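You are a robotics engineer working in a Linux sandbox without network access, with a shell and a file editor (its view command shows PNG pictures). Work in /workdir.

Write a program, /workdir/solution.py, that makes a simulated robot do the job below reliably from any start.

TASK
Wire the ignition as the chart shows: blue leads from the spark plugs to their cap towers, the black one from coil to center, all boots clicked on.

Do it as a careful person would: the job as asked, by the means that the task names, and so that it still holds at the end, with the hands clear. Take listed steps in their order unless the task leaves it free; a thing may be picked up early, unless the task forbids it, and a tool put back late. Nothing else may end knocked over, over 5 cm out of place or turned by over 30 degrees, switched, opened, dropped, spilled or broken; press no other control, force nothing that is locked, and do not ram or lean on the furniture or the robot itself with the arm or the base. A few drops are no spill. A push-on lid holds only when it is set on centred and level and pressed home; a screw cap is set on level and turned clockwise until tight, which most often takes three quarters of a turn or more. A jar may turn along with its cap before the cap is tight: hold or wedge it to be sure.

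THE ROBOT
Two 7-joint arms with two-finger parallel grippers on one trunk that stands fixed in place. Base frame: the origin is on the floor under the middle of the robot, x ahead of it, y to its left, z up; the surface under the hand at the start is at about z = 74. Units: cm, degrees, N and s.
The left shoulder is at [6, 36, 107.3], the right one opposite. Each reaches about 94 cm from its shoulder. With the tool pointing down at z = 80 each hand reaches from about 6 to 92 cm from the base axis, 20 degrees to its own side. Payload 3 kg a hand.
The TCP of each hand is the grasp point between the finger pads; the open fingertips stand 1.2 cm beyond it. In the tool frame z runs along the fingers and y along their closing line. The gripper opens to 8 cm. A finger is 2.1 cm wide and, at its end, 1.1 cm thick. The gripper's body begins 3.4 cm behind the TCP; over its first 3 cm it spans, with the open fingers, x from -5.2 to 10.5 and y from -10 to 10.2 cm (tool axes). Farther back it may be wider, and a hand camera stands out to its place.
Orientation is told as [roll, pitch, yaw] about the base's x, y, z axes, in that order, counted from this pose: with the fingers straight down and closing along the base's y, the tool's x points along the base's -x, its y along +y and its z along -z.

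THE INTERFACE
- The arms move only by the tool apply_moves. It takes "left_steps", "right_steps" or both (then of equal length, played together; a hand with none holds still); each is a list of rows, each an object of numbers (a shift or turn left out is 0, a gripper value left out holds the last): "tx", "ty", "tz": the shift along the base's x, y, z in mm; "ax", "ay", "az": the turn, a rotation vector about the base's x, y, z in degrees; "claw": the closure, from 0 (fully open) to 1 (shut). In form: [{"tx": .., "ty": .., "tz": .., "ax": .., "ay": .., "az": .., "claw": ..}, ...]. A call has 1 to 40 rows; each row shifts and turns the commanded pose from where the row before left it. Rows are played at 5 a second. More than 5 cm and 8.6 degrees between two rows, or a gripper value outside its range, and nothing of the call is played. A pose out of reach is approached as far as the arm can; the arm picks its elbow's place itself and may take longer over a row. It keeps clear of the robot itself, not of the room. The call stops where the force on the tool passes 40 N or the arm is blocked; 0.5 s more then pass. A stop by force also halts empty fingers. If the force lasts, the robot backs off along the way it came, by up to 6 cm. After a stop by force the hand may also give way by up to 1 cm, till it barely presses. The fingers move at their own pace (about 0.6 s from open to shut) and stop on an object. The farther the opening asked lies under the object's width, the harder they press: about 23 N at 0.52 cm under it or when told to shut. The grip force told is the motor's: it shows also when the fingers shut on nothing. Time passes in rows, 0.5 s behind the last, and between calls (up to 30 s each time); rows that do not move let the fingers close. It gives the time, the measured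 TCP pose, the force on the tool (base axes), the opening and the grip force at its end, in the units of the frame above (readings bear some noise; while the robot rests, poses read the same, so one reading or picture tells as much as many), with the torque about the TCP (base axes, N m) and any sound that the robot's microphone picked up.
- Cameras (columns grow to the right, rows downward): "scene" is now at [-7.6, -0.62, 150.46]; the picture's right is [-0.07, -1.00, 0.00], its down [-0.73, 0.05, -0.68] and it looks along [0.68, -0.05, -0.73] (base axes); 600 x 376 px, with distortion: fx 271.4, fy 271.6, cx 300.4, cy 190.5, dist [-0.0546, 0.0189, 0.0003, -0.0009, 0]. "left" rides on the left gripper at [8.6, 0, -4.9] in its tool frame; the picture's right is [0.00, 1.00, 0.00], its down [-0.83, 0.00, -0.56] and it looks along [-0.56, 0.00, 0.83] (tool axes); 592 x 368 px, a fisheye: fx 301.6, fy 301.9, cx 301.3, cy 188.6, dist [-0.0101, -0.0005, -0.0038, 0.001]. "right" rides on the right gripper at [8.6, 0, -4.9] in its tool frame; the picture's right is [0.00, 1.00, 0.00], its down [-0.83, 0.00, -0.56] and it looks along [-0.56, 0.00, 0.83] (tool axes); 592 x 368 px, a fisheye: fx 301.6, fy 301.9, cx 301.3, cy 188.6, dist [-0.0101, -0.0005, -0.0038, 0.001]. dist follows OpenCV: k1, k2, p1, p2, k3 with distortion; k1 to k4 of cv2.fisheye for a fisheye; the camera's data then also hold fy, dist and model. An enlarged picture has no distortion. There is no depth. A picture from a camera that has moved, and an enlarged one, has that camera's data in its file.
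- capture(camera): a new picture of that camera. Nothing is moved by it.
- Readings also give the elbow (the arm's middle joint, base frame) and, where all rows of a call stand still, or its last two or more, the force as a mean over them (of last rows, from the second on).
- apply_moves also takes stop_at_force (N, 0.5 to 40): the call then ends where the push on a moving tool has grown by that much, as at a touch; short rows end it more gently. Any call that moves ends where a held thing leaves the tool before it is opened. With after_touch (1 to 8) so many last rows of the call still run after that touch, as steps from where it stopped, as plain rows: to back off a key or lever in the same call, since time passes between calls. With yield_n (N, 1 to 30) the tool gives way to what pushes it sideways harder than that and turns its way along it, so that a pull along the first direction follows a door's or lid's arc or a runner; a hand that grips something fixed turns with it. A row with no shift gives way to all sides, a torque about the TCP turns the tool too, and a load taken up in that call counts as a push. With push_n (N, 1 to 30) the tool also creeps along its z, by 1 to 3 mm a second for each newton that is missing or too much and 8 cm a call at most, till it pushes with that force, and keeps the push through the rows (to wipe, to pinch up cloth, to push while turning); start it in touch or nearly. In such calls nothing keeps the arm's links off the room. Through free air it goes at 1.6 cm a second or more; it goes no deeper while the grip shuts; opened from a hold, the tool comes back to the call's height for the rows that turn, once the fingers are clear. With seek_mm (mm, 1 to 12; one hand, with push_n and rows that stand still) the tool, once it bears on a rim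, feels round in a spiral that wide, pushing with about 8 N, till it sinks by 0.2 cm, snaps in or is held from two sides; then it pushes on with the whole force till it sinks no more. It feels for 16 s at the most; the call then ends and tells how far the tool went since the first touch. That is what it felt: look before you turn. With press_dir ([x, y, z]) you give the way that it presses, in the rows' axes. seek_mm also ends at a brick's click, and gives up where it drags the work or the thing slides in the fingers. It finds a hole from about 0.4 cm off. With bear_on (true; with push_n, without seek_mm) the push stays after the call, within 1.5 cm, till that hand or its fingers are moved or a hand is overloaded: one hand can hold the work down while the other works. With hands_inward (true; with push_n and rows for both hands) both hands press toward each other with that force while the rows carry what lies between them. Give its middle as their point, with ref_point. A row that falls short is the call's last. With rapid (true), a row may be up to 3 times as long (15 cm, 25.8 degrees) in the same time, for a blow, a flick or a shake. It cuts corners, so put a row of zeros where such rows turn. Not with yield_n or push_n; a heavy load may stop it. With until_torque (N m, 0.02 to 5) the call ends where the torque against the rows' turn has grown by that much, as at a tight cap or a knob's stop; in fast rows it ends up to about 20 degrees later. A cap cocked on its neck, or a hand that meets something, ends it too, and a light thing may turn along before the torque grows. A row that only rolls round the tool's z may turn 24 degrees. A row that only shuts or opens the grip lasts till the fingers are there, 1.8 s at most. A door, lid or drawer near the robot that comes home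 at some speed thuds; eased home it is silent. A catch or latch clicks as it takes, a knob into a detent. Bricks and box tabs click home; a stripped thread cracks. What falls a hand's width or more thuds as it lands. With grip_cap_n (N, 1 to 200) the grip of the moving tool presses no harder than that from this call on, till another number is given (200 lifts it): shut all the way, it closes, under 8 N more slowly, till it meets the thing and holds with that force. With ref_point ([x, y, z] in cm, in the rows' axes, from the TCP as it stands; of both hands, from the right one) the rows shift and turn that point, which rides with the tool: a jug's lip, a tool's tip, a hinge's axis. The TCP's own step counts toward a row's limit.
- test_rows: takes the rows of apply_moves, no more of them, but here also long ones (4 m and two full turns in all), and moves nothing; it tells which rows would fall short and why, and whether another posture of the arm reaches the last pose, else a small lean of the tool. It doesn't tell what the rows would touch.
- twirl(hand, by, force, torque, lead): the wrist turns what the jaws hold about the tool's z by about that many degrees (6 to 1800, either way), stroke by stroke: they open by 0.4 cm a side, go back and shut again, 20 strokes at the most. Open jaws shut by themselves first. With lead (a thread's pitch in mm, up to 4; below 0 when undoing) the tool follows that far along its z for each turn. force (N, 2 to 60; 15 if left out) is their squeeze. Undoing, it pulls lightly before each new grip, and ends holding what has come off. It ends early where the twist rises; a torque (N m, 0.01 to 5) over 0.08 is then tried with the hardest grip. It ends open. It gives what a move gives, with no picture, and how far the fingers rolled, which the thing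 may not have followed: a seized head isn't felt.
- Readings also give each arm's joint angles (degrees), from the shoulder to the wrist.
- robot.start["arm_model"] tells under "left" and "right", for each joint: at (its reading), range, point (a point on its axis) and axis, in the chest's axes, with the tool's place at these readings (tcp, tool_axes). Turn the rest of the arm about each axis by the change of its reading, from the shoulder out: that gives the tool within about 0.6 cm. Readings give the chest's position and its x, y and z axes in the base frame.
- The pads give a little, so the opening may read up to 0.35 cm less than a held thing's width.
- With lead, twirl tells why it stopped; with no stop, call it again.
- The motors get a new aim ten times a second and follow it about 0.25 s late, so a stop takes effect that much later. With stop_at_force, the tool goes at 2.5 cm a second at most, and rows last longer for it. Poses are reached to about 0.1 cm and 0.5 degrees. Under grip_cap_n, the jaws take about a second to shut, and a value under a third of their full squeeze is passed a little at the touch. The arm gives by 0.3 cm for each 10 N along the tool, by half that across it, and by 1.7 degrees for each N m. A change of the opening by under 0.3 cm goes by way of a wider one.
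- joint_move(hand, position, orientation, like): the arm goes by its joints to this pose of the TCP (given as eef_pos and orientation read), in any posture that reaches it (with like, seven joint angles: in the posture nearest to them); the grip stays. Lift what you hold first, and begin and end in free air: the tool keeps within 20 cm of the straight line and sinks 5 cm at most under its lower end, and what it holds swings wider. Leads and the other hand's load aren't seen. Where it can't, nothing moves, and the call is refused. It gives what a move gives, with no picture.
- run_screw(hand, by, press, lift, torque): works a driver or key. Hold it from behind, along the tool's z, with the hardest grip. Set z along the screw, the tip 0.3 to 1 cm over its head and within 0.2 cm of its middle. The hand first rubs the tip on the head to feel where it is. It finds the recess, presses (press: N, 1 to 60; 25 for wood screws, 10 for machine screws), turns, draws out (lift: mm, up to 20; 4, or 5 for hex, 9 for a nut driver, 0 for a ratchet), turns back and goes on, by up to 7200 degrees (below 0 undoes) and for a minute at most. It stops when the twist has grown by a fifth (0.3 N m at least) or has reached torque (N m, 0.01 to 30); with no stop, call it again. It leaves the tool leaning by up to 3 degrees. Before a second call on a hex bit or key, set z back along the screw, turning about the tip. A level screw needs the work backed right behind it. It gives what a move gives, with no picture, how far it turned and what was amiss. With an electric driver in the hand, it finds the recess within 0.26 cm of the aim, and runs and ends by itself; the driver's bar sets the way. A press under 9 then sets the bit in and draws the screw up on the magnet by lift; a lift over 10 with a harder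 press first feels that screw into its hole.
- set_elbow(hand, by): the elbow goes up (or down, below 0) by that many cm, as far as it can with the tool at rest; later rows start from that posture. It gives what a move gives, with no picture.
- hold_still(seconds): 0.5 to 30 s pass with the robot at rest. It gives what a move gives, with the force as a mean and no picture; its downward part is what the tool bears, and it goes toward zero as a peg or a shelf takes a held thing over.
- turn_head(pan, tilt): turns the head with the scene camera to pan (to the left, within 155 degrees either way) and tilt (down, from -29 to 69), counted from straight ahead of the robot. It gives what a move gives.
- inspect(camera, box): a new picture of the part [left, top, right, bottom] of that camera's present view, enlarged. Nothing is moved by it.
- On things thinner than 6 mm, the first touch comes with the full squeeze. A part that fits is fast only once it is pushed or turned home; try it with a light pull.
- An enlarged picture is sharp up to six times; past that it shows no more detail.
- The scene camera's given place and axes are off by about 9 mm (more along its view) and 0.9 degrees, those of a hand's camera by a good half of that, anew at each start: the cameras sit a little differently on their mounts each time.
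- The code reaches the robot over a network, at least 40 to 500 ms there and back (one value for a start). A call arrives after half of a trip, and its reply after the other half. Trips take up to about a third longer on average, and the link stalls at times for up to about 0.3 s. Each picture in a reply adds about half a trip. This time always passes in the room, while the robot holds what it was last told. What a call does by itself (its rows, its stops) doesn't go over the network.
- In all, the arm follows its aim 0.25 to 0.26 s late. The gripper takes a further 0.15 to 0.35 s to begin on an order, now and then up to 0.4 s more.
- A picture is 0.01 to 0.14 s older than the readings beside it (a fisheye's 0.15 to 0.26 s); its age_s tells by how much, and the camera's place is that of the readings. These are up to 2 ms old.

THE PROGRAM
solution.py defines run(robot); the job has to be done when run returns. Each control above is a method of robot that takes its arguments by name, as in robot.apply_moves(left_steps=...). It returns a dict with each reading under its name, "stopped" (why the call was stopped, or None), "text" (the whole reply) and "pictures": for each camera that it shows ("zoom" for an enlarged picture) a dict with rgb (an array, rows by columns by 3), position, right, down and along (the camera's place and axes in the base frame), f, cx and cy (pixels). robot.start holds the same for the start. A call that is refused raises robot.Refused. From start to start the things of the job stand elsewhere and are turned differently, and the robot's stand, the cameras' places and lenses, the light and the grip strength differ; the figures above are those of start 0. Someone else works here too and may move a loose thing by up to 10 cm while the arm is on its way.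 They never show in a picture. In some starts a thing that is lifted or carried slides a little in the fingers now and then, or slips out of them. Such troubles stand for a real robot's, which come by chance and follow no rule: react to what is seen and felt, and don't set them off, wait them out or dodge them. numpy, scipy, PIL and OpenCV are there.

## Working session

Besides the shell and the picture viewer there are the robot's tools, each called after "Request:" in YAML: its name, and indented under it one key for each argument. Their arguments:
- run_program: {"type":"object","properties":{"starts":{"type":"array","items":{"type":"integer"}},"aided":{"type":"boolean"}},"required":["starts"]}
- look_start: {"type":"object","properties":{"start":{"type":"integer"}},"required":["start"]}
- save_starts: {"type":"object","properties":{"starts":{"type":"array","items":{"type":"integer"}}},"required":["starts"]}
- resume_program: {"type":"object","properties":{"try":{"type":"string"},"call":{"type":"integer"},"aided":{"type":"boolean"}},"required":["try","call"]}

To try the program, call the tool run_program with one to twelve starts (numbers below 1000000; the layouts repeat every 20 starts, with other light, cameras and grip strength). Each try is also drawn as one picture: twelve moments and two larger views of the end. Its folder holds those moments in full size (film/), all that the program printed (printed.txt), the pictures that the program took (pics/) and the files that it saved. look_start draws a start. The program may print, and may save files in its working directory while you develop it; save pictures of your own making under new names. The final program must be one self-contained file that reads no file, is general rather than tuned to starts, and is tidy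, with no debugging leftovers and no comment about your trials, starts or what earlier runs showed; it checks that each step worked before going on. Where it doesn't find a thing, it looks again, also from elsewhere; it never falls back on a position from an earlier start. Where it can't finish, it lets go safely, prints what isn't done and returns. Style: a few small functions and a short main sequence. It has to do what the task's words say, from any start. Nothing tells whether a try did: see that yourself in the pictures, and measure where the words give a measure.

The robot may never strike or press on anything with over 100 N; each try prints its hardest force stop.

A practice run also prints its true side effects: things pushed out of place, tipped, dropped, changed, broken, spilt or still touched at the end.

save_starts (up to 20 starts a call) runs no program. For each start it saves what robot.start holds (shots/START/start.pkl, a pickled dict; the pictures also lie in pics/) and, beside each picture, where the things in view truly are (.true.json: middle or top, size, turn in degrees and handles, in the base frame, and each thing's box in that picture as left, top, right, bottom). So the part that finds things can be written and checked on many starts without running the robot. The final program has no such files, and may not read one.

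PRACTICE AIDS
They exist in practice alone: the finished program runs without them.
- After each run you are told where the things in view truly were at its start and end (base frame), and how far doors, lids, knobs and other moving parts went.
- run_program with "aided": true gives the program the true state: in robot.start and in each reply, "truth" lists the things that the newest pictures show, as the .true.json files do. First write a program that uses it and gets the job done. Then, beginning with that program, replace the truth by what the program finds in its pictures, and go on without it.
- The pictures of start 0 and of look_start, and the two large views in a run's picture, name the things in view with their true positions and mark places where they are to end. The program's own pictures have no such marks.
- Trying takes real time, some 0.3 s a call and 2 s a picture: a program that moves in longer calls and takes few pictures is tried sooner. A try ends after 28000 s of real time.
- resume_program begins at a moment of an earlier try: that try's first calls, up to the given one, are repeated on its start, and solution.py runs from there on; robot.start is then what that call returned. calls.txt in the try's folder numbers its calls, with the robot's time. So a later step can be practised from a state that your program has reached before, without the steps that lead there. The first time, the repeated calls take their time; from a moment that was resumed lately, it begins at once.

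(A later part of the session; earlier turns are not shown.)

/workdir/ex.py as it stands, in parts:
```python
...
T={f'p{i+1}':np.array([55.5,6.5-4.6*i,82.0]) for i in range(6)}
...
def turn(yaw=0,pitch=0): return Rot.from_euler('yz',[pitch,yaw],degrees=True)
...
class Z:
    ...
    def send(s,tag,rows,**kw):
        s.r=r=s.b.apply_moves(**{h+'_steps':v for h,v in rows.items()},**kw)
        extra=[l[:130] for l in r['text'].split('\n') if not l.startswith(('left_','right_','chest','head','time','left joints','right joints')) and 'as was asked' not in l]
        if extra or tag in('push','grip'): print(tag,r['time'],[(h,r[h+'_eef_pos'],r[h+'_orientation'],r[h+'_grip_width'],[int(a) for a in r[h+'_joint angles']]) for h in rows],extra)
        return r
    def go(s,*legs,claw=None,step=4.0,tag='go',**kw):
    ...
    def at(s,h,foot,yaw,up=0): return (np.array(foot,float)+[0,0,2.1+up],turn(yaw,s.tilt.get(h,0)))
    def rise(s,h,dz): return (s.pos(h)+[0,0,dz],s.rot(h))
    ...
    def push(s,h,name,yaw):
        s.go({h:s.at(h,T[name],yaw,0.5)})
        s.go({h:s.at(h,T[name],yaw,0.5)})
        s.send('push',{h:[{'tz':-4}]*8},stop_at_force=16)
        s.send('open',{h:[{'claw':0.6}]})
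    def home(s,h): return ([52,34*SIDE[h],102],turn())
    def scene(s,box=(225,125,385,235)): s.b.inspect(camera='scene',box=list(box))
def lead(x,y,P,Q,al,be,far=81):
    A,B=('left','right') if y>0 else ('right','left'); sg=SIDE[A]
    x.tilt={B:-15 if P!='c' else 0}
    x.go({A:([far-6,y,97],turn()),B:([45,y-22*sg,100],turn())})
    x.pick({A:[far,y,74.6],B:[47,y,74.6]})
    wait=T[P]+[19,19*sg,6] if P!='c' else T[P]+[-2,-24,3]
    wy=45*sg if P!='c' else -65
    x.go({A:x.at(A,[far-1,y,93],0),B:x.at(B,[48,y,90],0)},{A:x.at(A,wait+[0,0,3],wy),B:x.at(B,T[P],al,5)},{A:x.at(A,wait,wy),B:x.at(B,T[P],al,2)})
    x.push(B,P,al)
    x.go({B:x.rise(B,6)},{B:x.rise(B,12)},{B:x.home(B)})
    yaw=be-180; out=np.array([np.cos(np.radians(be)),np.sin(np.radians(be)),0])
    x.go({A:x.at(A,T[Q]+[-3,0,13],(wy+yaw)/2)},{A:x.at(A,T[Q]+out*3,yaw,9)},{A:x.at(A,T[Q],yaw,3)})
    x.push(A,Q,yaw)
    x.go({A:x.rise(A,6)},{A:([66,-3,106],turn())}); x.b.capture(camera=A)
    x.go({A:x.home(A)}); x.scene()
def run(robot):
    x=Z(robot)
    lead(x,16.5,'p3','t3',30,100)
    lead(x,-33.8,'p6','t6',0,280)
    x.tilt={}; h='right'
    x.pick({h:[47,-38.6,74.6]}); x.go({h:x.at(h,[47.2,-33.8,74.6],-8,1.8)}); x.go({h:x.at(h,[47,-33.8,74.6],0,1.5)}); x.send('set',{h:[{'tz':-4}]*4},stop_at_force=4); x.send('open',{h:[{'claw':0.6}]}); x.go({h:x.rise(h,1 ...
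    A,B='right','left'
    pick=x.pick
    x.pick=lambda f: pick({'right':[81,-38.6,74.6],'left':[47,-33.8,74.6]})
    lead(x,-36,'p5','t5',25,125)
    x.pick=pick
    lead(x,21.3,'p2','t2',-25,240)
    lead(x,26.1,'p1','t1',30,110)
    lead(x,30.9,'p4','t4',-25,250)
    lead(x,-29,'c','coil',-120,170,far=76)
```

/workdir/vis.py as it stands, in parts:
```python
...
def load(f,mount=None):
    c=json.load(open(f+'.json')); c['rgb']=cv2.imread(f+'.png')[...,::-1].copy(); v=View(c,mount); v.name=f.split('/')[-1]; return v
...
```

```bash
cd /workdir && cat xlib.py; cat mont.py; cat pr.sh; ls runs runs/*/ shots/0 shots/0/pics; cat geo.py | head -80
```

```text
import numpy as np, cv2
from scipy.spatial.transform import Rotation as Rot
np.set_printoptions(precision=2,suppress=True,linewidth=200)
class X:
    def __init__(s,robot): s.b=robot; s.r=robot.start
    def pos(s,h): return np.array(s.r[h+'_eef_pos'])
    def rot(s,h): return Rot.from_euler('xyz',s.r[h+'_orientation'],degrees=True)
    def show(s,h,tag=''):
        r=s.r
        extra=[l for l in r['text'].split('\n') if not l.startswith(('left_','right_','chest','head','time','left joints','right joints'))]
        print(tag,r['time'],h,r[h+'_eef_pos'],r[h+'_orientation'],'F',r[h+'_ft_force'],'T',r[h+'_torque'],'w',r[h+'_grip_width'],r[h+'_grip_force'],(r['stopped'] or '')[:60],[e for e in extra if e!=r['stopped']])
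    def rows(s,h,pos,rpy,step=3.0,claw=None):
        d=np.array(pos)-s.pos(h); w=(Rot.from_euler('xyz',rpy,degrees=True)*s.rot(h).inv()).as_rotvec(degrees=True)
        n=int(max(np.linalg.norm(d)/step,np.linalg.norm(w)/7))+1
        row=dict(tx=d[0]*10/n,ty=d[1]*10/n,tz=d[2]*10/n,ax=w[0]/n,ay=w[1]/n,az=w[2]/n)
        if claw is not None: row['claw']=claw
        return [row]*n
    def go(s,h,pos,rpy=(0,0,0),claw=None,step=3.0,tag='go',**kw):
        return s.mv(h,s.rows(h,pos,rpy,step,claw)+[{}],tag=tag,**kw)
    def mv(s,h,rows,tag='mv',**kw):
        s.r=s.b.apply_moves(**{h+'_steps':rows},**kw); s.show(h,tag); return s.r
    def cam(s,h):
        R=s.rot(h).as_matrix()@np.diag([-1,1,-1.]); c=dict(s.b.start['pictures'][h]) if h in s.b.start.get('pictures',{}) else dict(f=301.6,cx=296,cy=184)
        c['position']=s.pos(h)+R@np.array([8.6,0,-4.9]); c['right']=R@[0,1,0]; c['down']=R@[-.826,0,-.563]; c['along']=R@[-.563,0,.826]
        return c
    def zoom(s,h,P,half):
        c=s.cam(h); d=np.array(P)-c['position']; x,y,z=d@c['right'],d@c['down'],d@c['along']
        r=np.hypot(x,y)+1e-9; t=np.arctan2(r,z); u=c['cx']+c['f']*t*x/r; v=c['cy']+c['f']*t*y/r
        w=c['f']*half/np.linalg.norm(d)
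        box=[int(max(0,u-w)),int(max(0,v-w*.62)),int(min(592,u+w)),int(min(368,v+w*.62))]
        r=s.b.inspect(camera=h,box=box); print('zoom',box,r['text']); return r['pictures']['zoom']

T={f'p{i+1}':np.array([55.5,6.5-4.6*i,82.0]) for i in range(6)}
for k,a in zip('153624',range(6)):
    t=np.radians(150-60*a); T['t'+k]=np.array([69.5+5*np.cos(t),-5+5*np.sin(t),87.25])
T['c']=np.array([69.5,-5,89.05]); T['coil']=np.array([70.5,-19.5,87.95])
class Y(X):
    def __init__(s,robot):
        X.__init__(s,robot); s.yaw={h:s.r[h+'_orientation'][2] for h in ('left','right')}
    def path(s,h,pts,claw=None,step=3.0,tag='path',**kw):
        p=s.pos(h); y=s.yaw[h]; y+=(s.r[h+'_orientation'][2]-y+180)%360-180
        fix=(Rot.from_euler('z',y,degrees=True)*s.rot(h).inv()).as_rotvec(degrees=True)
        rows=[]
        for q,yq in pts:
            d=np.array(q)-p; n=int(max(np.linalg.norm(d)/step,abs(yq-y)/(8.4 if np.linalg.norm(d)>0.5 else 8.4)))+1
            rows+=[dict(tx=d[0]*10/n,ty=d[1]*10/n,tz=d[2]*10/n,az=(yq-y)/n) for _ in range(n)]
            p=np.array(q); y=yq
        if np.linalg.norm(fix)>0.6: rows.insert(0,dict(ax=fix[0],ay=fix[1]))
        if claw is not None: rows[0]['claw']=claw
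        rows.append({}); s.yaw[h]=y
        for i in range(0,len(rows),40):
            r=s.mv(h,rows[i:i+40],tag=tag,**kw)
            if r['stopped']: break
        return r
    def pick(s,h,foot,yaw,zc):
        foot=np.array(foot,float); p=s.pos(h)
        s.path(h,[([p[0],p[1],max(p[2],zc)],s.yaw[h]),([foot[0],foot[1],zc],yaw),(foot+[0,0,5.2],yaw)],claw=0.6)
        s.path(h,[(foot+[0,0,2.1],yaw)],step=1.5)
        s.path(h,[(foot+[0,0,2.1],yaw)],tag='fine')
        s.mv(h,[{'claw':1.0},{}],tag='grip'); s.off=s.pos(h)-foot
        s.path(h,[(s.pos(h)+[0,0,2],yaw)],step=1,tag='lift')
    def place(s,h,name,yaw,via=(),click=True,release=True):
        hover=T[name]+[0,0,s.off[2]+0.5]
        s.path(h,list(via)+[(hover+[0,0,2],yaw),(hover,yaw)])
        s.path(h,[(hover,yaw)],tag='fine')
        if click: s.mv(h,[{'tz':-4}]*8,tag='push',stop_at_force=16)
        else: s.mv(h,[{'tz':-4}]*4,tag='set',stop_at_force=4)
        foot=s.pos(h)-[0,0,s.off[2]]
        if release: s.release(h)
        return foot
    def release(s,h):
        s.mv(h,[{'claw':0.6},{}],tag='open')
        s.path(h,[(s.pos(h)+[0,0,5],s.yaw[h])],tag='up')
    def boot(s,h,near):
        r=s.b.capture(camera=h)
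        c=[t for t in r['truth'] if 'boot' in t['name']]
        t=min(c,key=lambda t:np.linalg.norm(np.array(t['centre'][:2])-near[:2])); print('boot',t)
        return t['yaw']
    def scene(s,box=(185,130,375,240)): s.b.inspect(camera='scene',box=list(box))
import sys, cv2, numpy as np, os
def mont(files,out,cols=2,W=600,H=377):
    ims=[]
    for f in files:
        im=cv2.imread(f) if isinstance(f,str) else f
        s=min(W/im.shape[1],H/im.shape[0])
        im=cv2.resize(im,None,fx=s,fy=s,interpolation=cv2.INTER_CUBIC if s>1 else cv2.INTER_AREA)
        c=np.zeros((H,W,3),np.uint8); c[:min(H,im.shape[0]),:min(W,im.shape[1])]=im[:H,:W]
        if isinstance(f,str): cv2.putText(c,os.path.basename(f)[:-4],(3,14),0,0.5,(0,255,255),1)
        ims.append(c)
    while len(ims)%cols: ims.append(ims[0]*0)
    cv2.imwrite(out,np.vstack([np.hstack(ims[i:i+cols]) for i in range(0,len(ims),cols)]))
if __name__=='__main__':
    a=sys.argv
    W=int(a[3]); mont(a[4:],a[1],int(a[2]),W,int(W*0.628))
d=$(ls -d /workdir/runs/* | tail -1); echo $d; cat $d/printed.txt | cut -c1-${1:-220}
runs:
002_start0
003_start0
004_start0
005_start3
006_start5
007_start0

runs/002_start0/:
calls.txt
film
film.png
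pics
printed.txt
solution.py

runs/003_start0/:
calls.txt
film
film.png
pics
printed.txt
solution.py

runs/004_start0/:
calls.txt
film
film.png
pics
printed.txt
solution.py

runs/005_start3/:
calls.txt
film
film.png
pics
printed.txt
solution.py

runs/006_start5/:
calls.txt
film
film.png
pics
printed.txt
solution.py

runs/007_start0/:
calls.txt
film
film.png
pics
printed.txt
solution.py

shots/0:
pics
start.pkl

shots/0/pics:
000_left.json
000_left.png
000_left.true.json
000_right.json
000_right.png
000_right.true.json
000_scene.json
000_scene.png
000_scene.true.json
import json, numpy as np, cv2
def load(f):
    c=json.load(open(f+'.json'))
    for k in ('position','right','down','along'): c[k]=np.array(c[k])
    c['rgb']=cv2.imread(f+'.png')[...,::-1].copy()
    return c
def ray(c,u,v):
    K=np.array([[c['f'],0,c['cx']],[0,c.get('fy',c['f']),c['cy']],[0,0,1]])
    p=np.array([[[u,v]]],float)
    if c.get('model')=='fisheye': x=cv2.fisheye.undistortPoints(p,K,np.array(c['dist'],float))[0,0]
    elif 'dist' in c: x=cv2.undistortPoints(p,K,np.array(c['dist'],float))[0,0]
    else: x=[(u-c['cx'])/c['f'],(v-c['cy'])/c['f']]
    d=c['right']*x[0]+c['down']*x[1]+c['along']
    return d/np.linalg.norm(d)
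def tri(obs):
    A=np.zeros((3,3));b=np.zeros(3)
    for c,u,v in obs:
        d=ray(c,u,v);M=np.eye(3)-np.outer(d,d);A+=M;b+=M@c['position']
    X=np.linalg.solve(A,b)
    return X,[round(float(np.linalg.norm(np.cross(X-c['position'],ray(c,u,v)))),2) for c,u,v in obs]
def onz(c,u,v,z):
    d=ray(c,u,v); return c['position']+d*(z-c['position'][2])/d[2]
```

View /workdir/start0/pics/000_scene.png

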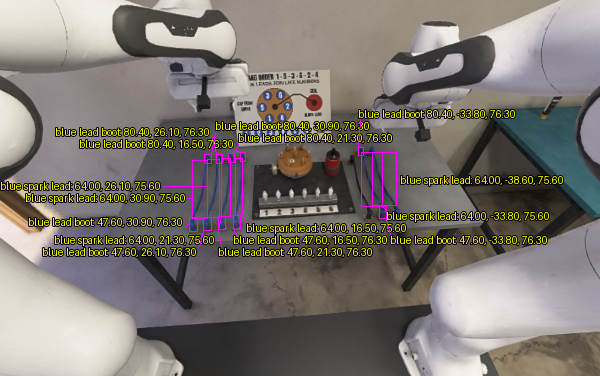

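View /workdir/runs/007_start0/film.png

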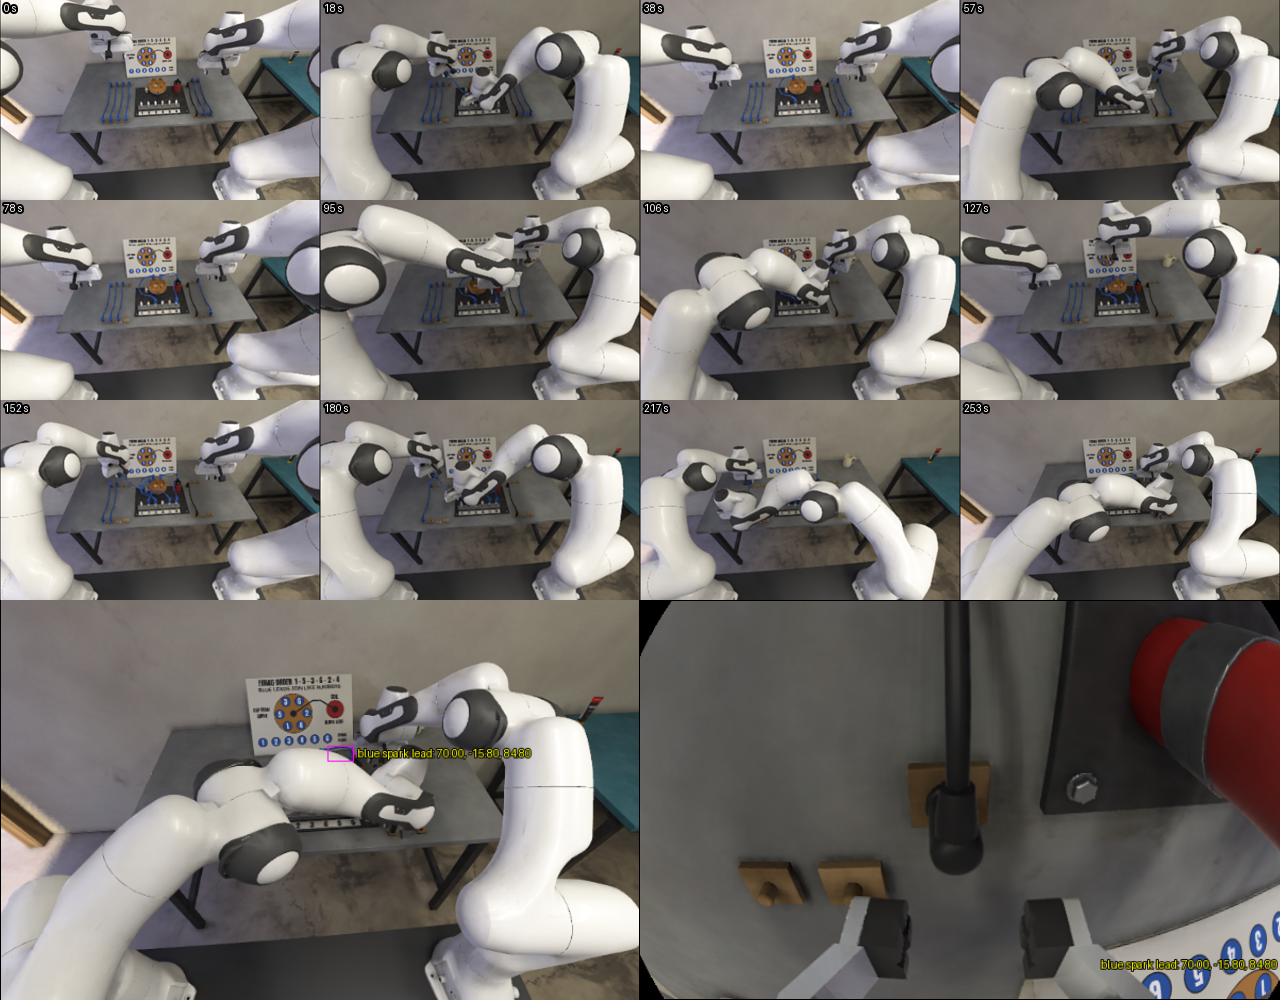

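```bash
cd /workdir && cat runs/007_start0/printed.txt | cut -c1-260; tail -20 runs/007_start0/calls.txt | cut -c1-200; ls runs/007_start0/pics
```

```text
grip 9.8 [('left', [80.93, 16.52, 76.7], [0.0, 0.0, 0.0], 1.71, [12, 66, 3, 57, -3, 55, 16]), ('right', [46.88, 16.48, 76.62], [0.4, -15.2, 0.3], 1.73, [42, 44, 10, 102, -41, 28, 85])] []
push 18.0 [('right', [55.43, -2.75, 82.2], [0.4, -15.0, 30.2], 1.73, [12, 30, 17, 125, -34, 13, 29])] ['heard: snap']
push 30.4 [('left', [73.88, -2.44, 87.5], [-0.3, 0.3, -80.2], 1.71, [20, 58, 16, 57, -15, 66, -44])] ['heard: snap']
grip 47.3 [('right', [80.97, -33.8, 76.73], [0.4, 0.0, 0.4], 1.7, [-13, 62, 21, 69, -24, 52, 12]), ('left', [47.06, -33.77, 76.67], [0.0, -14.7, -0.1], 1.74, [57, 73, 8, 47, -26, 54, 73])] []
push 55.5 [('left', [55.5, -16.52, 82.17], [0.2, -15.1, 0.0], 1.74, [41, 45, 7, 91, -28, 35, 68])] ['heard: snap']
push 70.4 [('right', [73.84, -7.48, 87.55], [0.3, -0.1, 100.3], 1.7, [-6, 55, 42, 76, -38, 63, -59])] ['heard: snap']
grip 82.9 [('right', [47.06, -38.56, 76.76], [-0.3, 0.0, 0.0], 1.73, [-17, 20, 9, 150, -21, 9, 12])] []
go 96.5 [('right', [81.0, -38.7, 88.72], [-0.3, 0.1, -0.1], 3.22, [-14, 49, 18, 72, -16, 60, 5]), ('left', [47.01, -32.93, 89.07], [0.2, -14.5, -0.2], 3.27, [54, 57, 12, 58, -26, 59, 73])] ['left hand out of reach, approached as far as the arm can: row 6 (row 
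grip 101.0 [('right', [80.99, -38.61, 76.66], [0.2, 0.0, -0.1], 1.79, [-12, 61, 15, 69, -17, 51, 5]), ('left', [47.05, -33.78, 76.72], [0.0, -15.0, 0.3], 1.78, [57, 73, 9, 47, -27, 54, 74])] []
push 110.2 [('left', [55.54, -11.9, 82.24], [0.0, -15.0, 25.1], 1.77, [64, 43, -20, 97, 0, 36, 75])] ['heard: snap']
push 122.9 [('right', [69.53, -0.06, 87.66], [0.2, -0.2, -54.8], 1.75, [18, 45, 15, 80, -13, 55, 91])] []
grip 138.8 [('left', [81.03, 21.43, 76.64], [0.4, 0.2, 0.2], 1.74, [6, 64, 7, 62, -8, 53, 15]), ('right', [47.13, 21.27, 76.72], [-0.1, -14.9, 0.2], 1.73, [37, 52, 21, 91, -48, 38, 87])] []
push 147.0 [('right', [55.6, 1.86, 82.36], [0.1, -15.1, -24.6], 1.73, [21, 33, 17, 112, -43, 34, 96])] ['heard: snap']
push 159.5 [('left', [69.5, -10.0, 87.44], [0.1, -0.3, 60.2], 1.74, [34, 58, 2, 55, -2, 65, 97])] ['heard: snap']
grip 176.2 [('left', [81.07, 26.08, 76.68], [-0.4, 0.0, 0.2], 1.73, [0, 62, 10, 66, -11, 51, 12]), ('right', [47.02, 26.11, 76.61], [0.0, -15.0, 0.0], 1.74, [45, 57, 17, 79, -41, 42, 83])] []
push 184.5 [('right', [55.49, 6.5, 82.2], [0.0, -15.1, 29.8], 1.74, [16, 38, 23, 111, -42, 22, 41])] ['heard: snap']
push 198.4 [('left', [65.19, -2.54, 87.45], [-0.1, -0.2, -69.9], 1.73, [11, 44, 26, 87, -22, 53, -24])] ['heard: snap']
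grip 215.6 [('left', [80.96, 30.89, 76.76], [0.1, 0.1, -0.3], 1.72, [-9, 62, 19, 68, -22, 52, 13]), ('right', [47.01, 30.95, 76.62], [0.4, -14.7, -0.1], 1.73, [45, 68, 25, 62, -46, 51, 83])] []
push 224.4 [('right', [55.49, -7.31, 82.21], [-0.2, -15.2, -25.3], 1.73, [9, 28, 20, 124, -49, 28, 96])] ['heard: snap']
push 235.7 [('left', [65.15, -7.55, 87.55], [-0.3, 0.1, 69.8], 1.72, [24, 47, 15, 79, -14, 55, 113])] ['heard: snap']
go 248.9 [('right', [74.33, -29.03, 91.18], [0.0, -0.1, 0.1], 3.27, [-4, 34, 12, 93, -8, 52, 10]), ('left', [46.19, -20.69, 93.11], [0.0, 0.3, 0.0], 3.22, [26, 39, 35, 89, -25, 59, 68])] ['left hand out of reach, approached as far as the arm can: row 5 (row 5:
go 253.1 [('right', [76.27, -28.54, 80.74], [5.7, -0.1, 1.6], 3.27, [-6, 48, 13, 88, -6, 44, 6]), ('left', [47.07, -28.05, 79.23], [-0.1, 0.0, 0.1], 3.22, [61, 59, -6, 66, 7, 53, 54])] ['stops so far: 1, the hardest at 40 N', 'stopped in row 13 (right hand): t
Traceback (most recent call last):
  File "solution.py", line 81, in run
    lead(x,-29,'c','coil',-120,170,far=76)
    ~~~~^^^^^^^^^^^^^^^^^^^^^^^^^^^^^^^^^^
  File "solution.py", line 56, in lead
    x.pick({A:[far,y,74.6],B:[47,y,74.6]})
    ~~~~~~^^^^^^^^^^^^^^^^^^^^^^^^^^^^^^^^
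  File "solution.py", line 41, in pick
    s.go({h:s.at(h,f,0) for h,f in feet.items()},step=1.5)
    ~~~~^^^^^^^^^^^^^^^^^^^^^^^^^^^^^^^^^^^^^^^^^^^^^^^^^^
  File "solution.py", line 36, in go
    if r['stopped']: raise RuntimeError(r['stopped'])
                     ^^^^^^^^^^^^^^^^^^^^^^^^^^^^^^^^
RuntimeError: stopped in row 13 (right hand): the force on the tool passed its limit at 40 N (the readings are from after the stop); the commanded pose is now the measured one
121 215.6 s apply_moves
122 216.7 s apply_moves
123 220.6 s apply_moves
124 221.4 s apply_moves
125 222.2 s apply_moves
126 224.4 s apply_moves
127 225.4 s apply_moves
128 228.9 s apply_moves
129 231.8 s apply_moves
130 232.8 s apply_moves
131 233.5 s apply_moves
132 235.7 s apply_moves
133 237.5 s apply_moves
134 240.3 s apply_moves
135 240.3 s capture
136 243.7 s apply_moves
137 243.7 s inspect
138 247.3 s apply_moves
139 248.9 s apply_moves
140 253.1 s apply_moves
000_left.json
000_left.png
000_right.json
000_right.png
000_scene.json
000_scene.png
024_left.json
024_left.png
027_zoom.json
027_zoom.png
051_right.json
051_right.png
054_zoom.json
054_zoom.png
067_right.json
067_right.png
092_right.json
092_right.png
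094_zoom.json
094_zoom.png
117_left.json
117_left.png
119_zoom.json
119_zoom.png
141_left.json
141_left.png
144_zoom.json
144_zoom.png
165_left.json
165_left.png
168_zoom.json
168_zoom.png
```

```bash
cd /workdir && python - <<'E'
s=open('ex.py').read()
head=s[:s.index('def lead(')].replace("l[:130]","l[:400]")
open('exhead.py','w').write(head)
open('solution.py','w').write(head+'''
def run(robot):
    x=Z(robot); A,B='right','left'
    x.tilt={A:12,B:-15}
    far=[76,-29,74.6]; near=[47,-29,74.6]
    x.go({B:([45,-7,100],turn(0,-15)),A:([66,-42,102],turn())})
    x.go({B:x.at(B,near,0,12),A:([76,-42,102],turn())},{B:x.at(B,near,0,4)},claw=0.6)
    x.go({A:x.at(A,far,-12,14)}); robot.capture(camera=A); robot.capture(camera=B)
    x.go({A:x.at(A,far,-12,4)},stop_at_force=8)
    x.go({A:x.at(A,far,-12),B:x.at(B,near,0)},step=1.5,stop_at_force=8)
    x.go({A:x.at(A,far,-12),B:x.at(B,near,0)})
    x.send('grip',{h:[{'claw':1.0},{}] for h in (A,B)}); robot.capture(camera=A); robot.capture(camera=B); robot.capture(camera='scene')
    x.go({h:x.rise(h,2) for h in (A,B)},step=1)
    x.go({A:x.at(A,[75.5,-29,93],-12),B:x.at(B,[48,-29,90],0)})
    x.go({A:x.at(A,[78,-31,95],-35),B:x.at(B,[58,-13,94],-50)}); x.scene((225,95,445,235))
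    x.go({A:x.at(A,[70,-30,93],-55),B:x.at(B,T['c'],-110,4)}); x.scene((225,95,445,235))
    x.push(B,'c',-110)
    x.go({B:x.rise(B,6)},{B:x.rise(B,12)},{B:x.home(B)}); x.scene()
    x.go({A:x.at(A,T['coil'],-10,7)},{A:x.at(A,T['coil'],-10,3)}); x.scene()
    x.push(A,'coil',-10)
    x.go({A:x.rise(A,6)},{A:([66,-8,106],turn())}); robot.capture(camera=A)
    x.go({A:x.home(A)}); x.scene()
''')
E
```

```text
(no output)
```

Request:
resume_program:
  try: "007_start0"
  call: 137

```text
start 0: the program ran to its end; ended at 270 s after 34 calls; force stops 3, the hardest at 53 N; side effects: none; picture: runs/008_start0/film.png
truly, at the start (base frame, cm): blue spark lead middle [64.0, 16.5, 75.6]; blue lead boot middle [80.4, 16.5, 76.3], turned -180.0 degrees; blue lead boot middle [47.6, 16.5, 76.3], turned 0.0 degrees; blue spark lead middle [64.0, 21.3, 75.6]; blue lead boot middle [80.4, 21.3, 76.3], turned -180.0 degrees; blue lead boot middle [47.6, 21.3, 76.3], turned 0.0 degrees; blue spark lead middle [64.0, 26.1, 75.6]; blue lead boot middle [80.4, 26.1, 76.3], turned -180.0 degrees; blue lead boot middle [47.6, 26.1, 76.3], turned 0.0 degrees; blue spark lead middle [64.0, 30.9, 75.6]; blue lead boot middle [80.4, 30.9, 76.3], turned -180.0 degrees; blue lead boot middle [47.6, 30.9, 76.3], turned 0.0 degrees; blue spark lead middle [64.0, -33.8, 75.6]; blue lead boot middle [80.4, -33.8, 76.3], turned -180.0 degrees; blue lead boot middle [47.6, -33.8, 76.3], turned 0.0 degrees; blue spark lead middle [64.0, -38.6, 75.6]
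truly, at the end (base frame, cm): blue spark lead middle [67.4, 3.7, 82.3]; blue lead boot middle [73.7, -1.9, 87.1], turned 100.0 degrees; blue lead boot middle [56.2, -2.4, 82.1], turned 27.0 degrees; blue spark lead middle [64.0, 21.3, 75.6]; blue lead boot middle [80.4, 21.3, 76.3], turned -180.0 degrees; blue lead boot middle [47.6, 21.3, 76.3], turned 0.0 degrees; blue spark lead middle [64.0, 26.1, 75.6]; blue lead boot middle [80.4, 26.1, 76.3], turned -180.0 degrees; blue lead boot middle [47.6, 26.1, 76.3], turned 0.0 degrees; blue spark lead middle [64.0, 30.9, 75.6]; blue lead boot middle [80.4, 30.9, 76.3], turned -180.0 degrees; blue lead boot middle [47.6, 30.9, 76.3], turned 0.0 degrees; blue spark lead middle [69.7, -16.2, 85.0]; blue lead boot middle [73.9, -8.1, 87.1], turned -80.0 degrees; blue lead boot middle [56.1, -16.5, 81.9], turned -1.0 degrees; blue spark lead middle [63.3, -6.1, 83.5]
 (row 5: the arm would meet the other arm; short by 1.0 cm and 0.0 degrees)', 'stops so far: 7, the hardest at 53 N']
go 244.3 [('left', [48.83, -27.61, 91.49], [0.2, -14.8, -4.9], 1.79, [-92, -53, 138, 77, 25, 51, 42]), ('right', [75.74, -29.29, 95.48], [0.2, 11.9, -15.2], 1.73, [18, 42, -20, 72, 17, 78, 11])] ['left hand out of reach, approached as far as the arm can: row 1 (row 1: the arm would meet the other arm; short by 1.0 cm and 2.0 degrees)', 'stops so far: 7, the hardest at 53 N']
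go 247.6 [('left', [69.38, -4.94, 95.23], [-0.3, -15.3, -109.7], 1.79, [-126, -50, 141, 70, 46, 71, -99]), ('right', [70.11, -30.05, 95.09], [-0.4, 11.9, -55.2], 1.73, [25, 29, -26, 96, 24, 65, 43])] ['stops so far: 7, the hardest at 53 N']
go 248.6 [('left', [69.51, -5.0, 91.72], [0.2, -15.1, -110.0], 1.79, [-124, -53, 139, 71, 50, 69, -102])] ['stops so far: 7, the hardest at 53 N']
go 249.4 [('left', [69.49, -5.03, 91.67], [0.1, -14.6, -110.3], 1.79, [-124, -53, 139, 71, 50, 69, -102])] ['stops so far: 7, the hardest at 53 N']
push 251.7 [('left', [69.56, -4.85, 89.32], [0.0, -14.8, -110.3], 1.79, [-124, -55, 139, 71, 52, 67, -103])] ['heard: snap', 'stops so far: 7, the hardest at 53 N']
open 253.2 [('left', [69.56, -4.85, 89.32], [0.1, -14.8, -110.3], 3.22, [-124, -55, 139, 71, 52, 67, -103])] ['stops so far: 7, the hardest at 53 N']
go 257.4 [('left', [52.15, 33.86, 102.06], [-0.2, -0.2, 0.3], 3.22, [-72, -35, 70, 136, 38, 62, -26])] ['stops so far: 7, the hardest at 53 N']
go 259.8 [('right', [70.52, -19.41, 93.07], [0.0, 11.8, -10.4], 1.73, [26, 36, -17, 86, 15, 70, 15])] ['stops so far: 7, the hardest at 53 N']
go 260.9 [('right', [70.47, -19.61, 90.55], [-0.1, 12.3, -9.9], 1.73, [26, 38, -16, 87, 15, 68, 14])] ['stops so far: 7, the hardest at 53 N']
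go 261.6 [('right', [70.55, -19.51, 90.55], [-0.1, 11.8, -9.9], 1.73, [26, 38, -16, 87, 15, 67, 14])] ['stops so far: 7, the hardest at 53 N']
push 264.1 [('right', [70.6, -19.53, 88.11], [0.0, 11.7, -9.9], 1.73, [25, 40, -15, 87, 16, 65, 14])] ['heard: snap', 'stops so far: 7, the hardest at 53 N']
open 265.2 [('right', [70.49, -19.5, 88.13], [0.0, 11.7, -9.9], 3.2, [25, 40, -15, 88, 16, 65, 14])] ['stops so far: 7, the hardest at 53 N']
go 267.2 [('right', [66.0, -8.25, 105.84], [-0.2, 0.3, 0.1], 3.2, [37, 21, -14, 92, 5, 67, 21])] ['stops so far: 7, the hardest at 53 N']
go 269.4 [('right', [52.03, -33.66, 102.05], [0.5, -0.2, 0.0], 3.2, [25, -12, -22, 139, -5, 51, 6])] ['stops so far: 7, the hardest at 53 N']
```

```bash
cd /workdir && cat runs/008_start0/printed.txt | cut -c1-620 | head -20; cat runs/008_start0/calls.txt | tail -40 | head -12; ls runs/008_start0/pics
```

```text
go 226.8 [('left', [44.87, -6.95, 100.18], [-0.3, -15.0, 0.0], 3.17, [-88, -7, 138, 125, -9, 39, 57]), ('right', [66.28, -42.05, 101.93], [0.0, 0.0, 0.1], 3.17, [34, 17, -43, 109, 13, 58, -15])] ['stops so far: 7, the hardest at 53 N']
go 229.6 [('left', [46.96, -28.99, 80.55], [-0.2, -14.9, -0.1], 3.17, [-95, -62, 144, 73, 25, 44, 51]), ('right', [76.06, -42.05, 102.04], [0.0, 0.0, -0.3], 3.17, [23, 35, -37, 82, 22, 69, -16])] ['stops so far: 7, the hardest at 53 N']
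go 231.1 [('right', [76.01, -28.91, 90.58], [-0.2, 11.9, -11.9], 3.17, [26, 50, -32, 72, 27, 76, 3])] ['stops so far: 7, the hardest at 53 N']
go 235.8 [('right', [75.85, -29.15, 80.61], [0.4, 12.1, -12.0], 3.17, [24, 57, -28, 73, 30, 68, 2])] ['stops so far: 7, the hardest at 53 N']
go 237.9 [('left', [47.08, -28.84, 76.74], [-0.1, -14.9, -0.1], 3.17, [-95, -67, 143, 71, 28, 43, 50]), ('right', [76.09, -28.9, 76.91], [-0.1, 12.0, -12.2], 3.17, [24, 62, -28, 70, 32, 66, 2])] ['stops so far: 7, the hardest at 53 N']
go 238.7 [('left', [47.0, -28.95, 76.79], [0.1, -15.2, 0.4], 3.17, [-94, -68, 143, 71, 28, 43, 51]), ('right', [76.03, -28.95, 76.71], [0.0, 12.1, -11.7], 3.17, [24, 62, -28, 70, 32, 66, 1])] ['stops so far: 7, the hardest at 53 N']
grip 240.1 [('right', [76.02, -28.96, 76.71], [0.1, 12.1, -11.7], 1.73, [24, 62, -28, 70, 32, 66, 1]), ('left', [46.95, -28.99, 76.77], [0.1, -15.2, 0.3], 1.79, [-94, -68, 143, 71, 28, 43, 51])] ['stops so far: 7, the hardest at 53 N']
go 241.5 [('left', [47.02, -28.99, 78.75], [0.1, -15.2, 0.3], 1.79, [-94, -66, 142, 72, 28, 44, 50]), ('right', [76.08, -28.97, 78.63], [0.1, 12.1, -11.7], 1.73, [24, 60, -29, 71, 31, 67, 2])] ['stops so far: 7, the hardest at 53 N']
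go 243.1 [('left', [47.96, -29.19, 90.95], [0.1, -15.2, -0.2], 1.79, [-91, -56, 136, 72, 26, 54, 48]), ('right', [75.31, -28.89, 95.16], [0.0, 11.8, -11.8], 1.73, [28, 45, -34, 73, 26, 80, 4])] ['left hand out of reach, approached as far as the arm can: row 5 (row 5: the arm would meet the other arm; short by 1.0 cm and 0.0 degrees)', 'stops so far: 7, the hardest at 53 N']
go 244.3 [('left', [48.83, -27.61, 91.49], [0.2, -14.8, -4.9], 1.79, [-92, -53, 138, 77, 25, 51, 42]), ('right', [75.74, -29.29, 95.48], [0.2, 11.9, -15.2], 1.73, [18, 42, -20, 72, 17, 78, 11])] ['left hand out of reach, approached as far as the arm can: row 1 (row 1: the arm would meet the other arm; short by 1.0 cm and 2.0 degrees)', 'stops so far: 7, the hardest at 53 N']
go 247.6 [('left', [69.38, -4.94, 95.23], [-0.3, -15.3, -109.7], 1.79, [-126, -50, 141, 70, 46, 71, -99]), ('right', [70.11, -30.05, 95.09], [-0.4, 11.9, -55.2], 1.73, [25, 29, -26, 96, 24, 65, 43])] ['stops so far: 7, the hardest at 53 N']
go 248.6 [('left', [69.51, -5.0, 91.72], [0.2, -15.1, -110.0], 1.79, [-124, -53, 139, 71, 50, 69, -102])] ['stops so far: 7, the hardest at 53 N']
go 249.4 [('left', [69.49, -5.03, 91.67], [0.1, -14.6, -110.3], 1.79, [-124, -53, 139, 71, 50, 69, -102])] ['stops so far: 7, the hardest at 53 N']
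push 251.7 [('left', [69.56, -4.85, 89.32], [0.0, -14.8, -110.3], 1.79, [-124, -55, 139, 71, 52, 67, -103])] ['heard: snap', 'stops so far: 7, the hardest at 53 N']
open 253.2 [('left', [69.56, -4.85, 89.32], [0.1, -14.8, -110.3], 3.22, [-124, -55, 139, 71, 52, 67, -103])] ['stops so far: 7, the hardest at 53 N']
go 257.4 [('left', [52.15, 33.86, 102.06], [-0.2, -0.2, 0.3], 3.22, [-72, -35, 70, 136, 38, 62, -26])] ['stops so far: 7, the hardest at 53 N']
go 259.8 [('right', [70.52, -19.41, 93.07], [0.0, 11.8, -10.4], 1.73, [26, 36, -17, 86, 15, 70, 15])] ['stops so far: 7, the hardest at 53 N']
go 260.9 [('right', [70.47, -19.61, 90.55], [-0.1, 12.3, -9.9], 1.73, [26, 38, -16, 87, 15, 68, 14])] ['stops so far: 7, the hardest at 53 N']
go 261.6 [('right', [70.55, -19.51, 90.55], [-0.1, 11.8, -9.9], 1.73, [26, 38, -16, 87, 15, 67, 14])] ['stops so far: 7, the hardest at 53 N']
push 264.1 [('right', [70.6, -19.53, 88.11], [0.0, 11.7, -9.9], 1.73, [25, 40, -15, 87, 16, 65, 14])] ['heard: snap', 'stops so far: 7, the hardest at 53 N']
132 215.7 s apply_moves
133 217.0 s apply_moves
134 219.8 s apply_moves
135 219.8 s capture
136 222.4 s apply_moves
137 222.5 s inspect
138 226.8 s apply_moves
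139 229.6 s apply_moves
140 231.1 s apply_moves
141 231.2 s capture
142 231.3 s capture
143 235.8 s apply_moves
167_zoom.json
167_zoom.png
171_right.json
171_right.png
172_left.json
172_left.png
178_right.json
178_right.png
179_left.json
179_left.png
180_scene.json
180_scene.png
184_zoom.json
184_zoom.png
186_zoom.json
186_zoom.png
193_zoom.json
193_zoom.png
195_zoom.json
195_zoom.png
202_right.json
202_right.png
204_zoom.json
204_zoom.png
```

View /workdir/runs/008_start0/film.png

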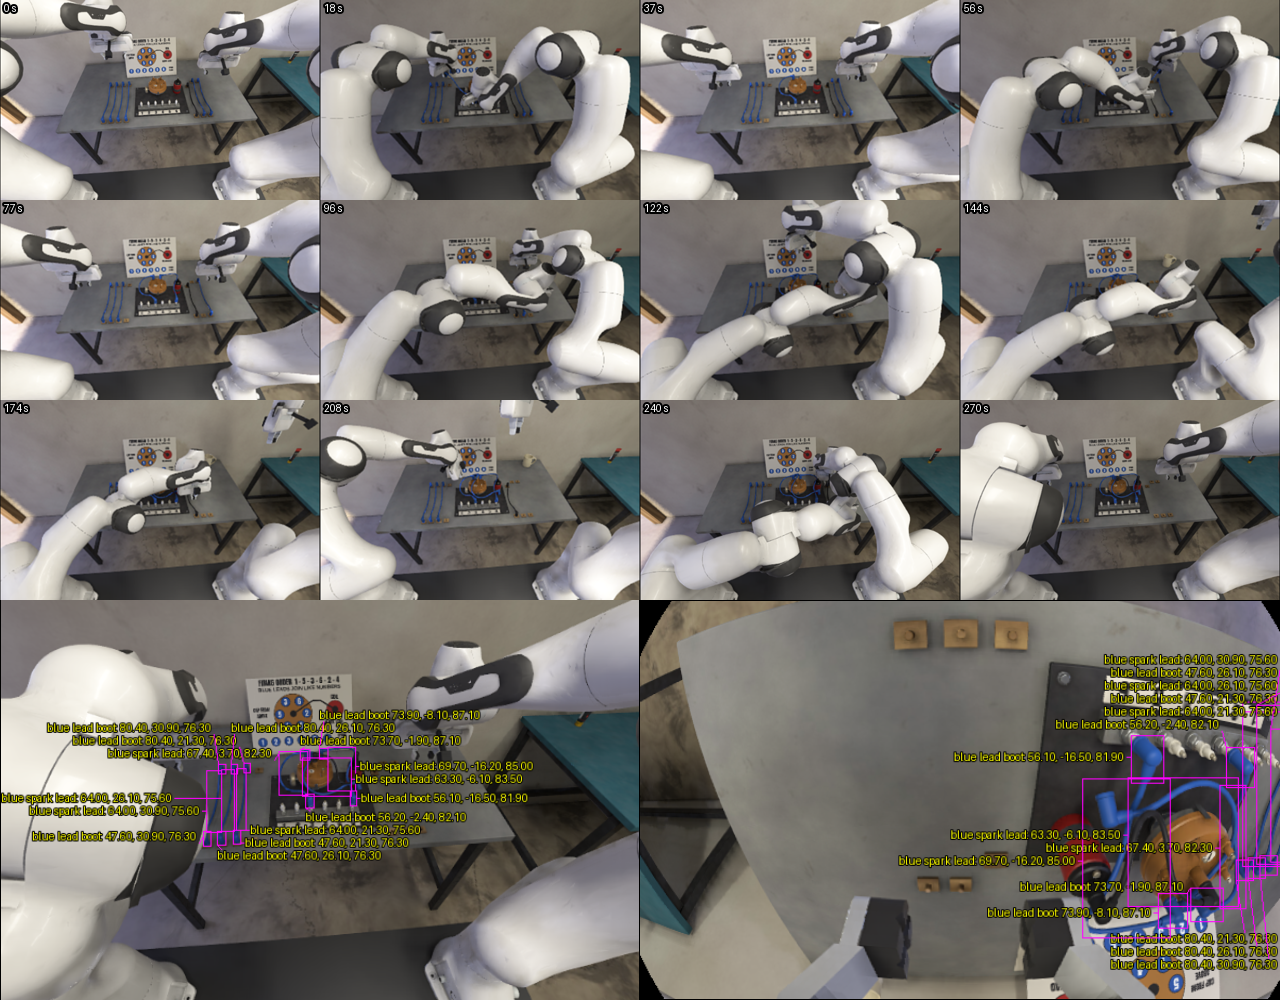

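```bash
cd /workdir && p=runs/008_start0/pics; python mont.py v/a.png 3 520 $p/171_right.png $p/172_left.png $p/178_right.png $p/179_left.png $p/180_scene.png $p/184_zoom.png $p/186_zoom.png $p/193_zoom.png $p/195_zoom.png $p/202_right.png $p/204_zoom.png runs/007_start0/pics/165_left.png
```

```text
(no output)
```

View /workdir/v/a.png

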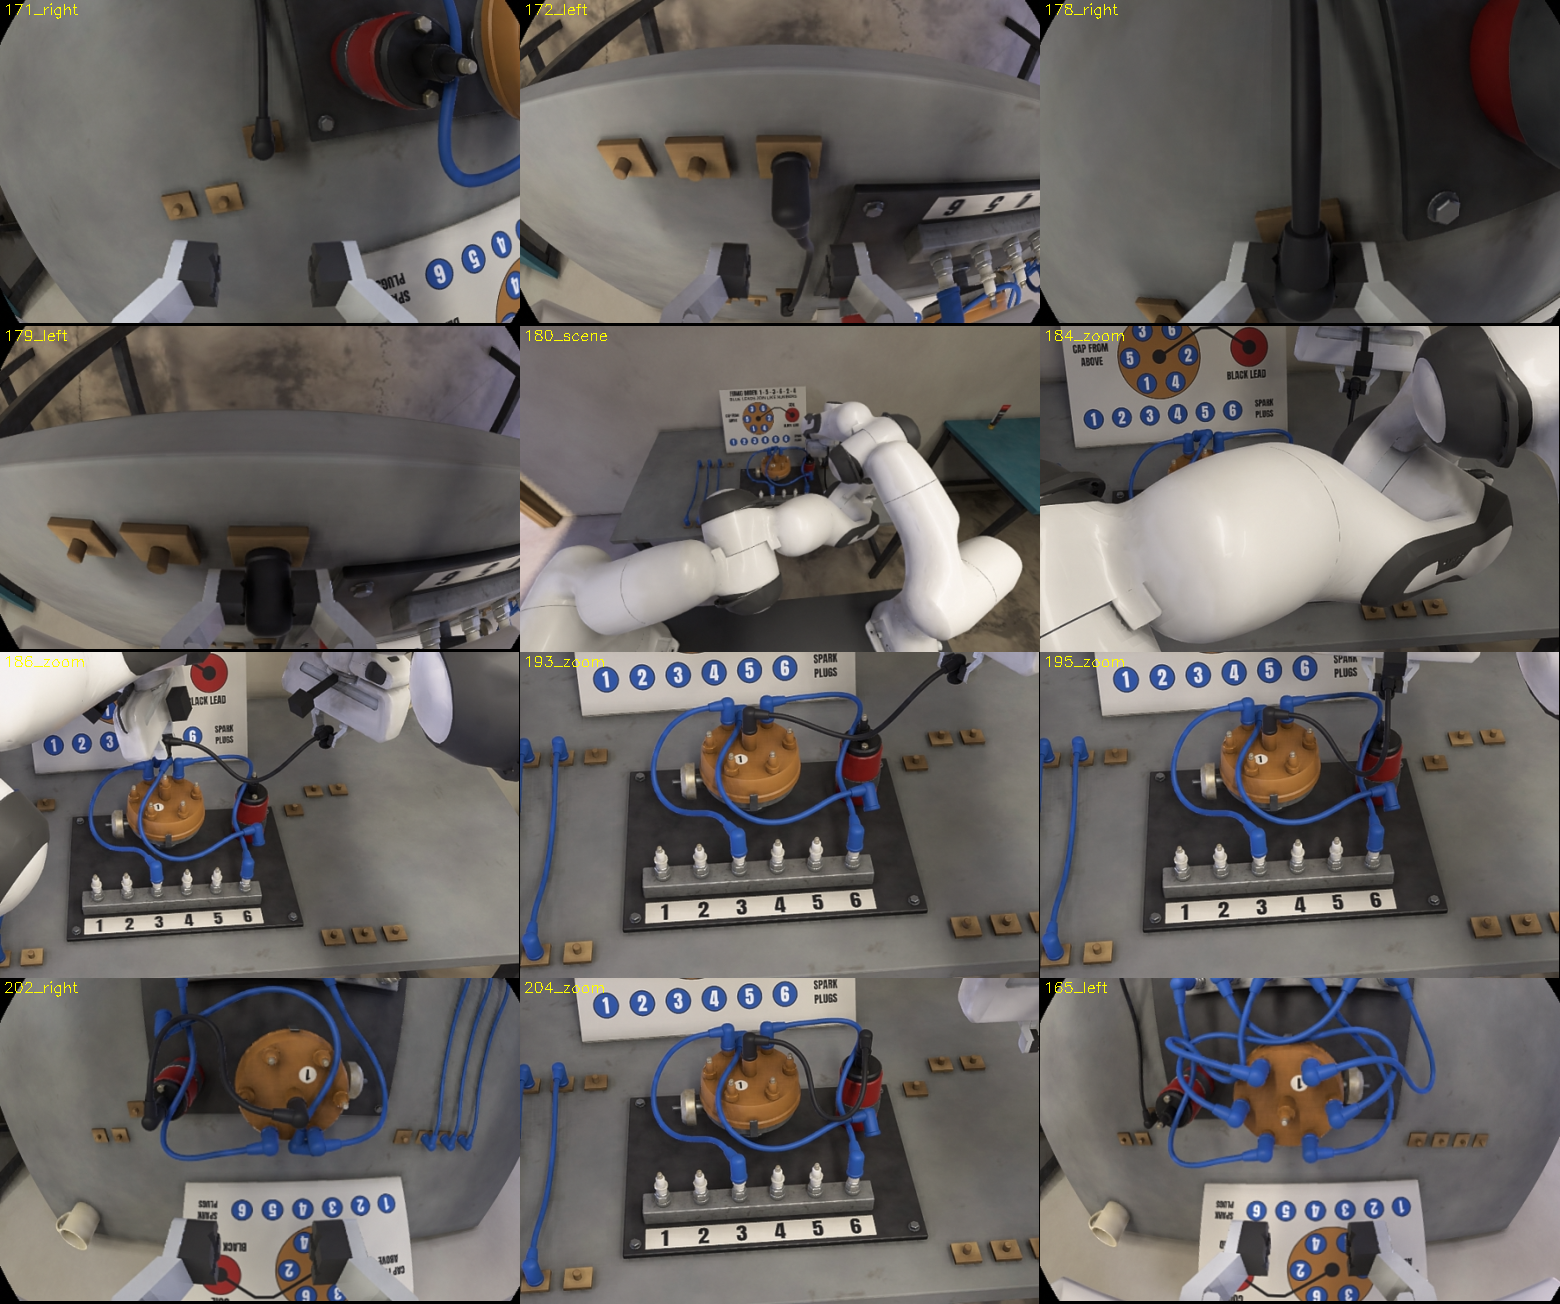

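```bash
cd /workdir && cat > kin.py <<'E'
import pickle, numpy as np
from scipy.spatial.transform import Rotation as Rot
from scipy.optimize import least_squares
np.set_printoptions(precision=1,suppress=True,linewidth=200)
S=pickle.load(open('shots/0/start.pkl','rb')); M=S['arm_model']; C=np.array(S['chest position'] if 'chest position' in S else [0,0,107.28])
def fk(h,q):
    m=M[h]; J=m['joints'] if 'joints' in m else None
    R=np.eye(3); t=np.zeros(3); pts=[]; axs=[]
    for j,a in zip(J,q):
        p=R@np.array(j['point'])+t; ax=R@np.array(j['axis']); pts.append(p+C); axs.append(ax)
        D=Rot.from_rotvec(ax*np.radians(a-j['at'])).as_matrix(); R=D@R; t=D@(t-p)+p
    return np.array(pts),np.array(axs),R@np.array(m['tcp'])+t+C,R@np.array(m['tool_axes']).T
if __name__=='__main__':
    print(S.keys()); print(M)
E
python kin.py
```

```text
dict_keys(['stopped', 'text', 'time', 'left_eef_pos', 'left_orientation', 'left_ft_force', 'left_torque', 'left_grip_width', 'left_grip_force', 'left_joint angles', 'left_elbow', 'right_eef_pos', 'right_orientation', 'right_ft_force', 'right_torque', 'right_grip_width', 'right_grip_force', 'right_joint angles', 'right_elbow', 'chest position', 'chest axes', 'head pan, tilt', 'pictures', 'arm_model'])
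{'left': {'at': [12.8, 4.27, 6.23, 106.69, -0.5, 69.06, 19.2], 'range': [[-164.0, 164.0], [-99.0, 99.0], [-164.0, 164.0], [6.0, 174.0], [-164.0, 164.0], [-33.0, 179.0], [-209.0, 119.0]], 'point': [[6.0, 36.0, 0.0], [6.0, 36.0, 0.0], [8.3, 35.48, 31.51], [16.07, 32.79, 30.9], [52.75, 20.1, 24.88], [52.75, 20.1, 24.88], [61.06, 17.2, 14.18]], 'axis': [[0.0, 0.0, -1.0], [0.2216, 0.9751, 0.0], [-0.0727, 0.0165, -0.9972], [0.3259, 0.9454, -0.0081], [-0.882, 0.3071, 0.3574], [0.3288, 0.9444, 0.0], [0.0, 0.0, 1.0]], 'slides': [False, False, False, False, False, False, False], 'tcp': [61.06, 17.2, 4.18], 'tool_axes': [[-1.0, 0.0, 0.0], [0.0, 1.0, 0.0], [0.0, 0.0, -1.0]]}, 'right': {'at': [1.89, -12.64, -0.01, 135.57, 0.0, 57.08, 1.88], 'range': [[-164.0, 164.0], [-99.0, 99.0], [-164.0, 164.0], [6.0, 174.0], [-164.0, 164.0], [-33.0, 179.0], [-209.0, 119.0]], 'point': [[6.0, -36.0, 0.0], [6.0, -36.0, 0.0], [-0.91, -36.23, 30.83], [7.13, -35.96, 32.64], [43.83, -34.76, 18.69], [43.83, -34.76, 18.69], [52.62, -34.47, 7.99]], 'axis': [[0.0, 0.0, 1.0], [-0.0329, 0.9995, 0.0], [-0.2188, -0.0072, 0.9757], [-0.0328, 0.9995, 0.0], [0.8389, 0.0275, -0.5436], [-0.0328, 0.9995, 0.0], [-0.0001, 0.0, -1.0]], 'slides': [False, False, False, False, False, False, False], 'tcp': [52.62, -34.47, -2.01], 'tool_axes': [[-1.0, 0.0, 0.0001], [0.0, 1.0, 0.0], [-0.0001, 0.0, -1.0]]}}
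```

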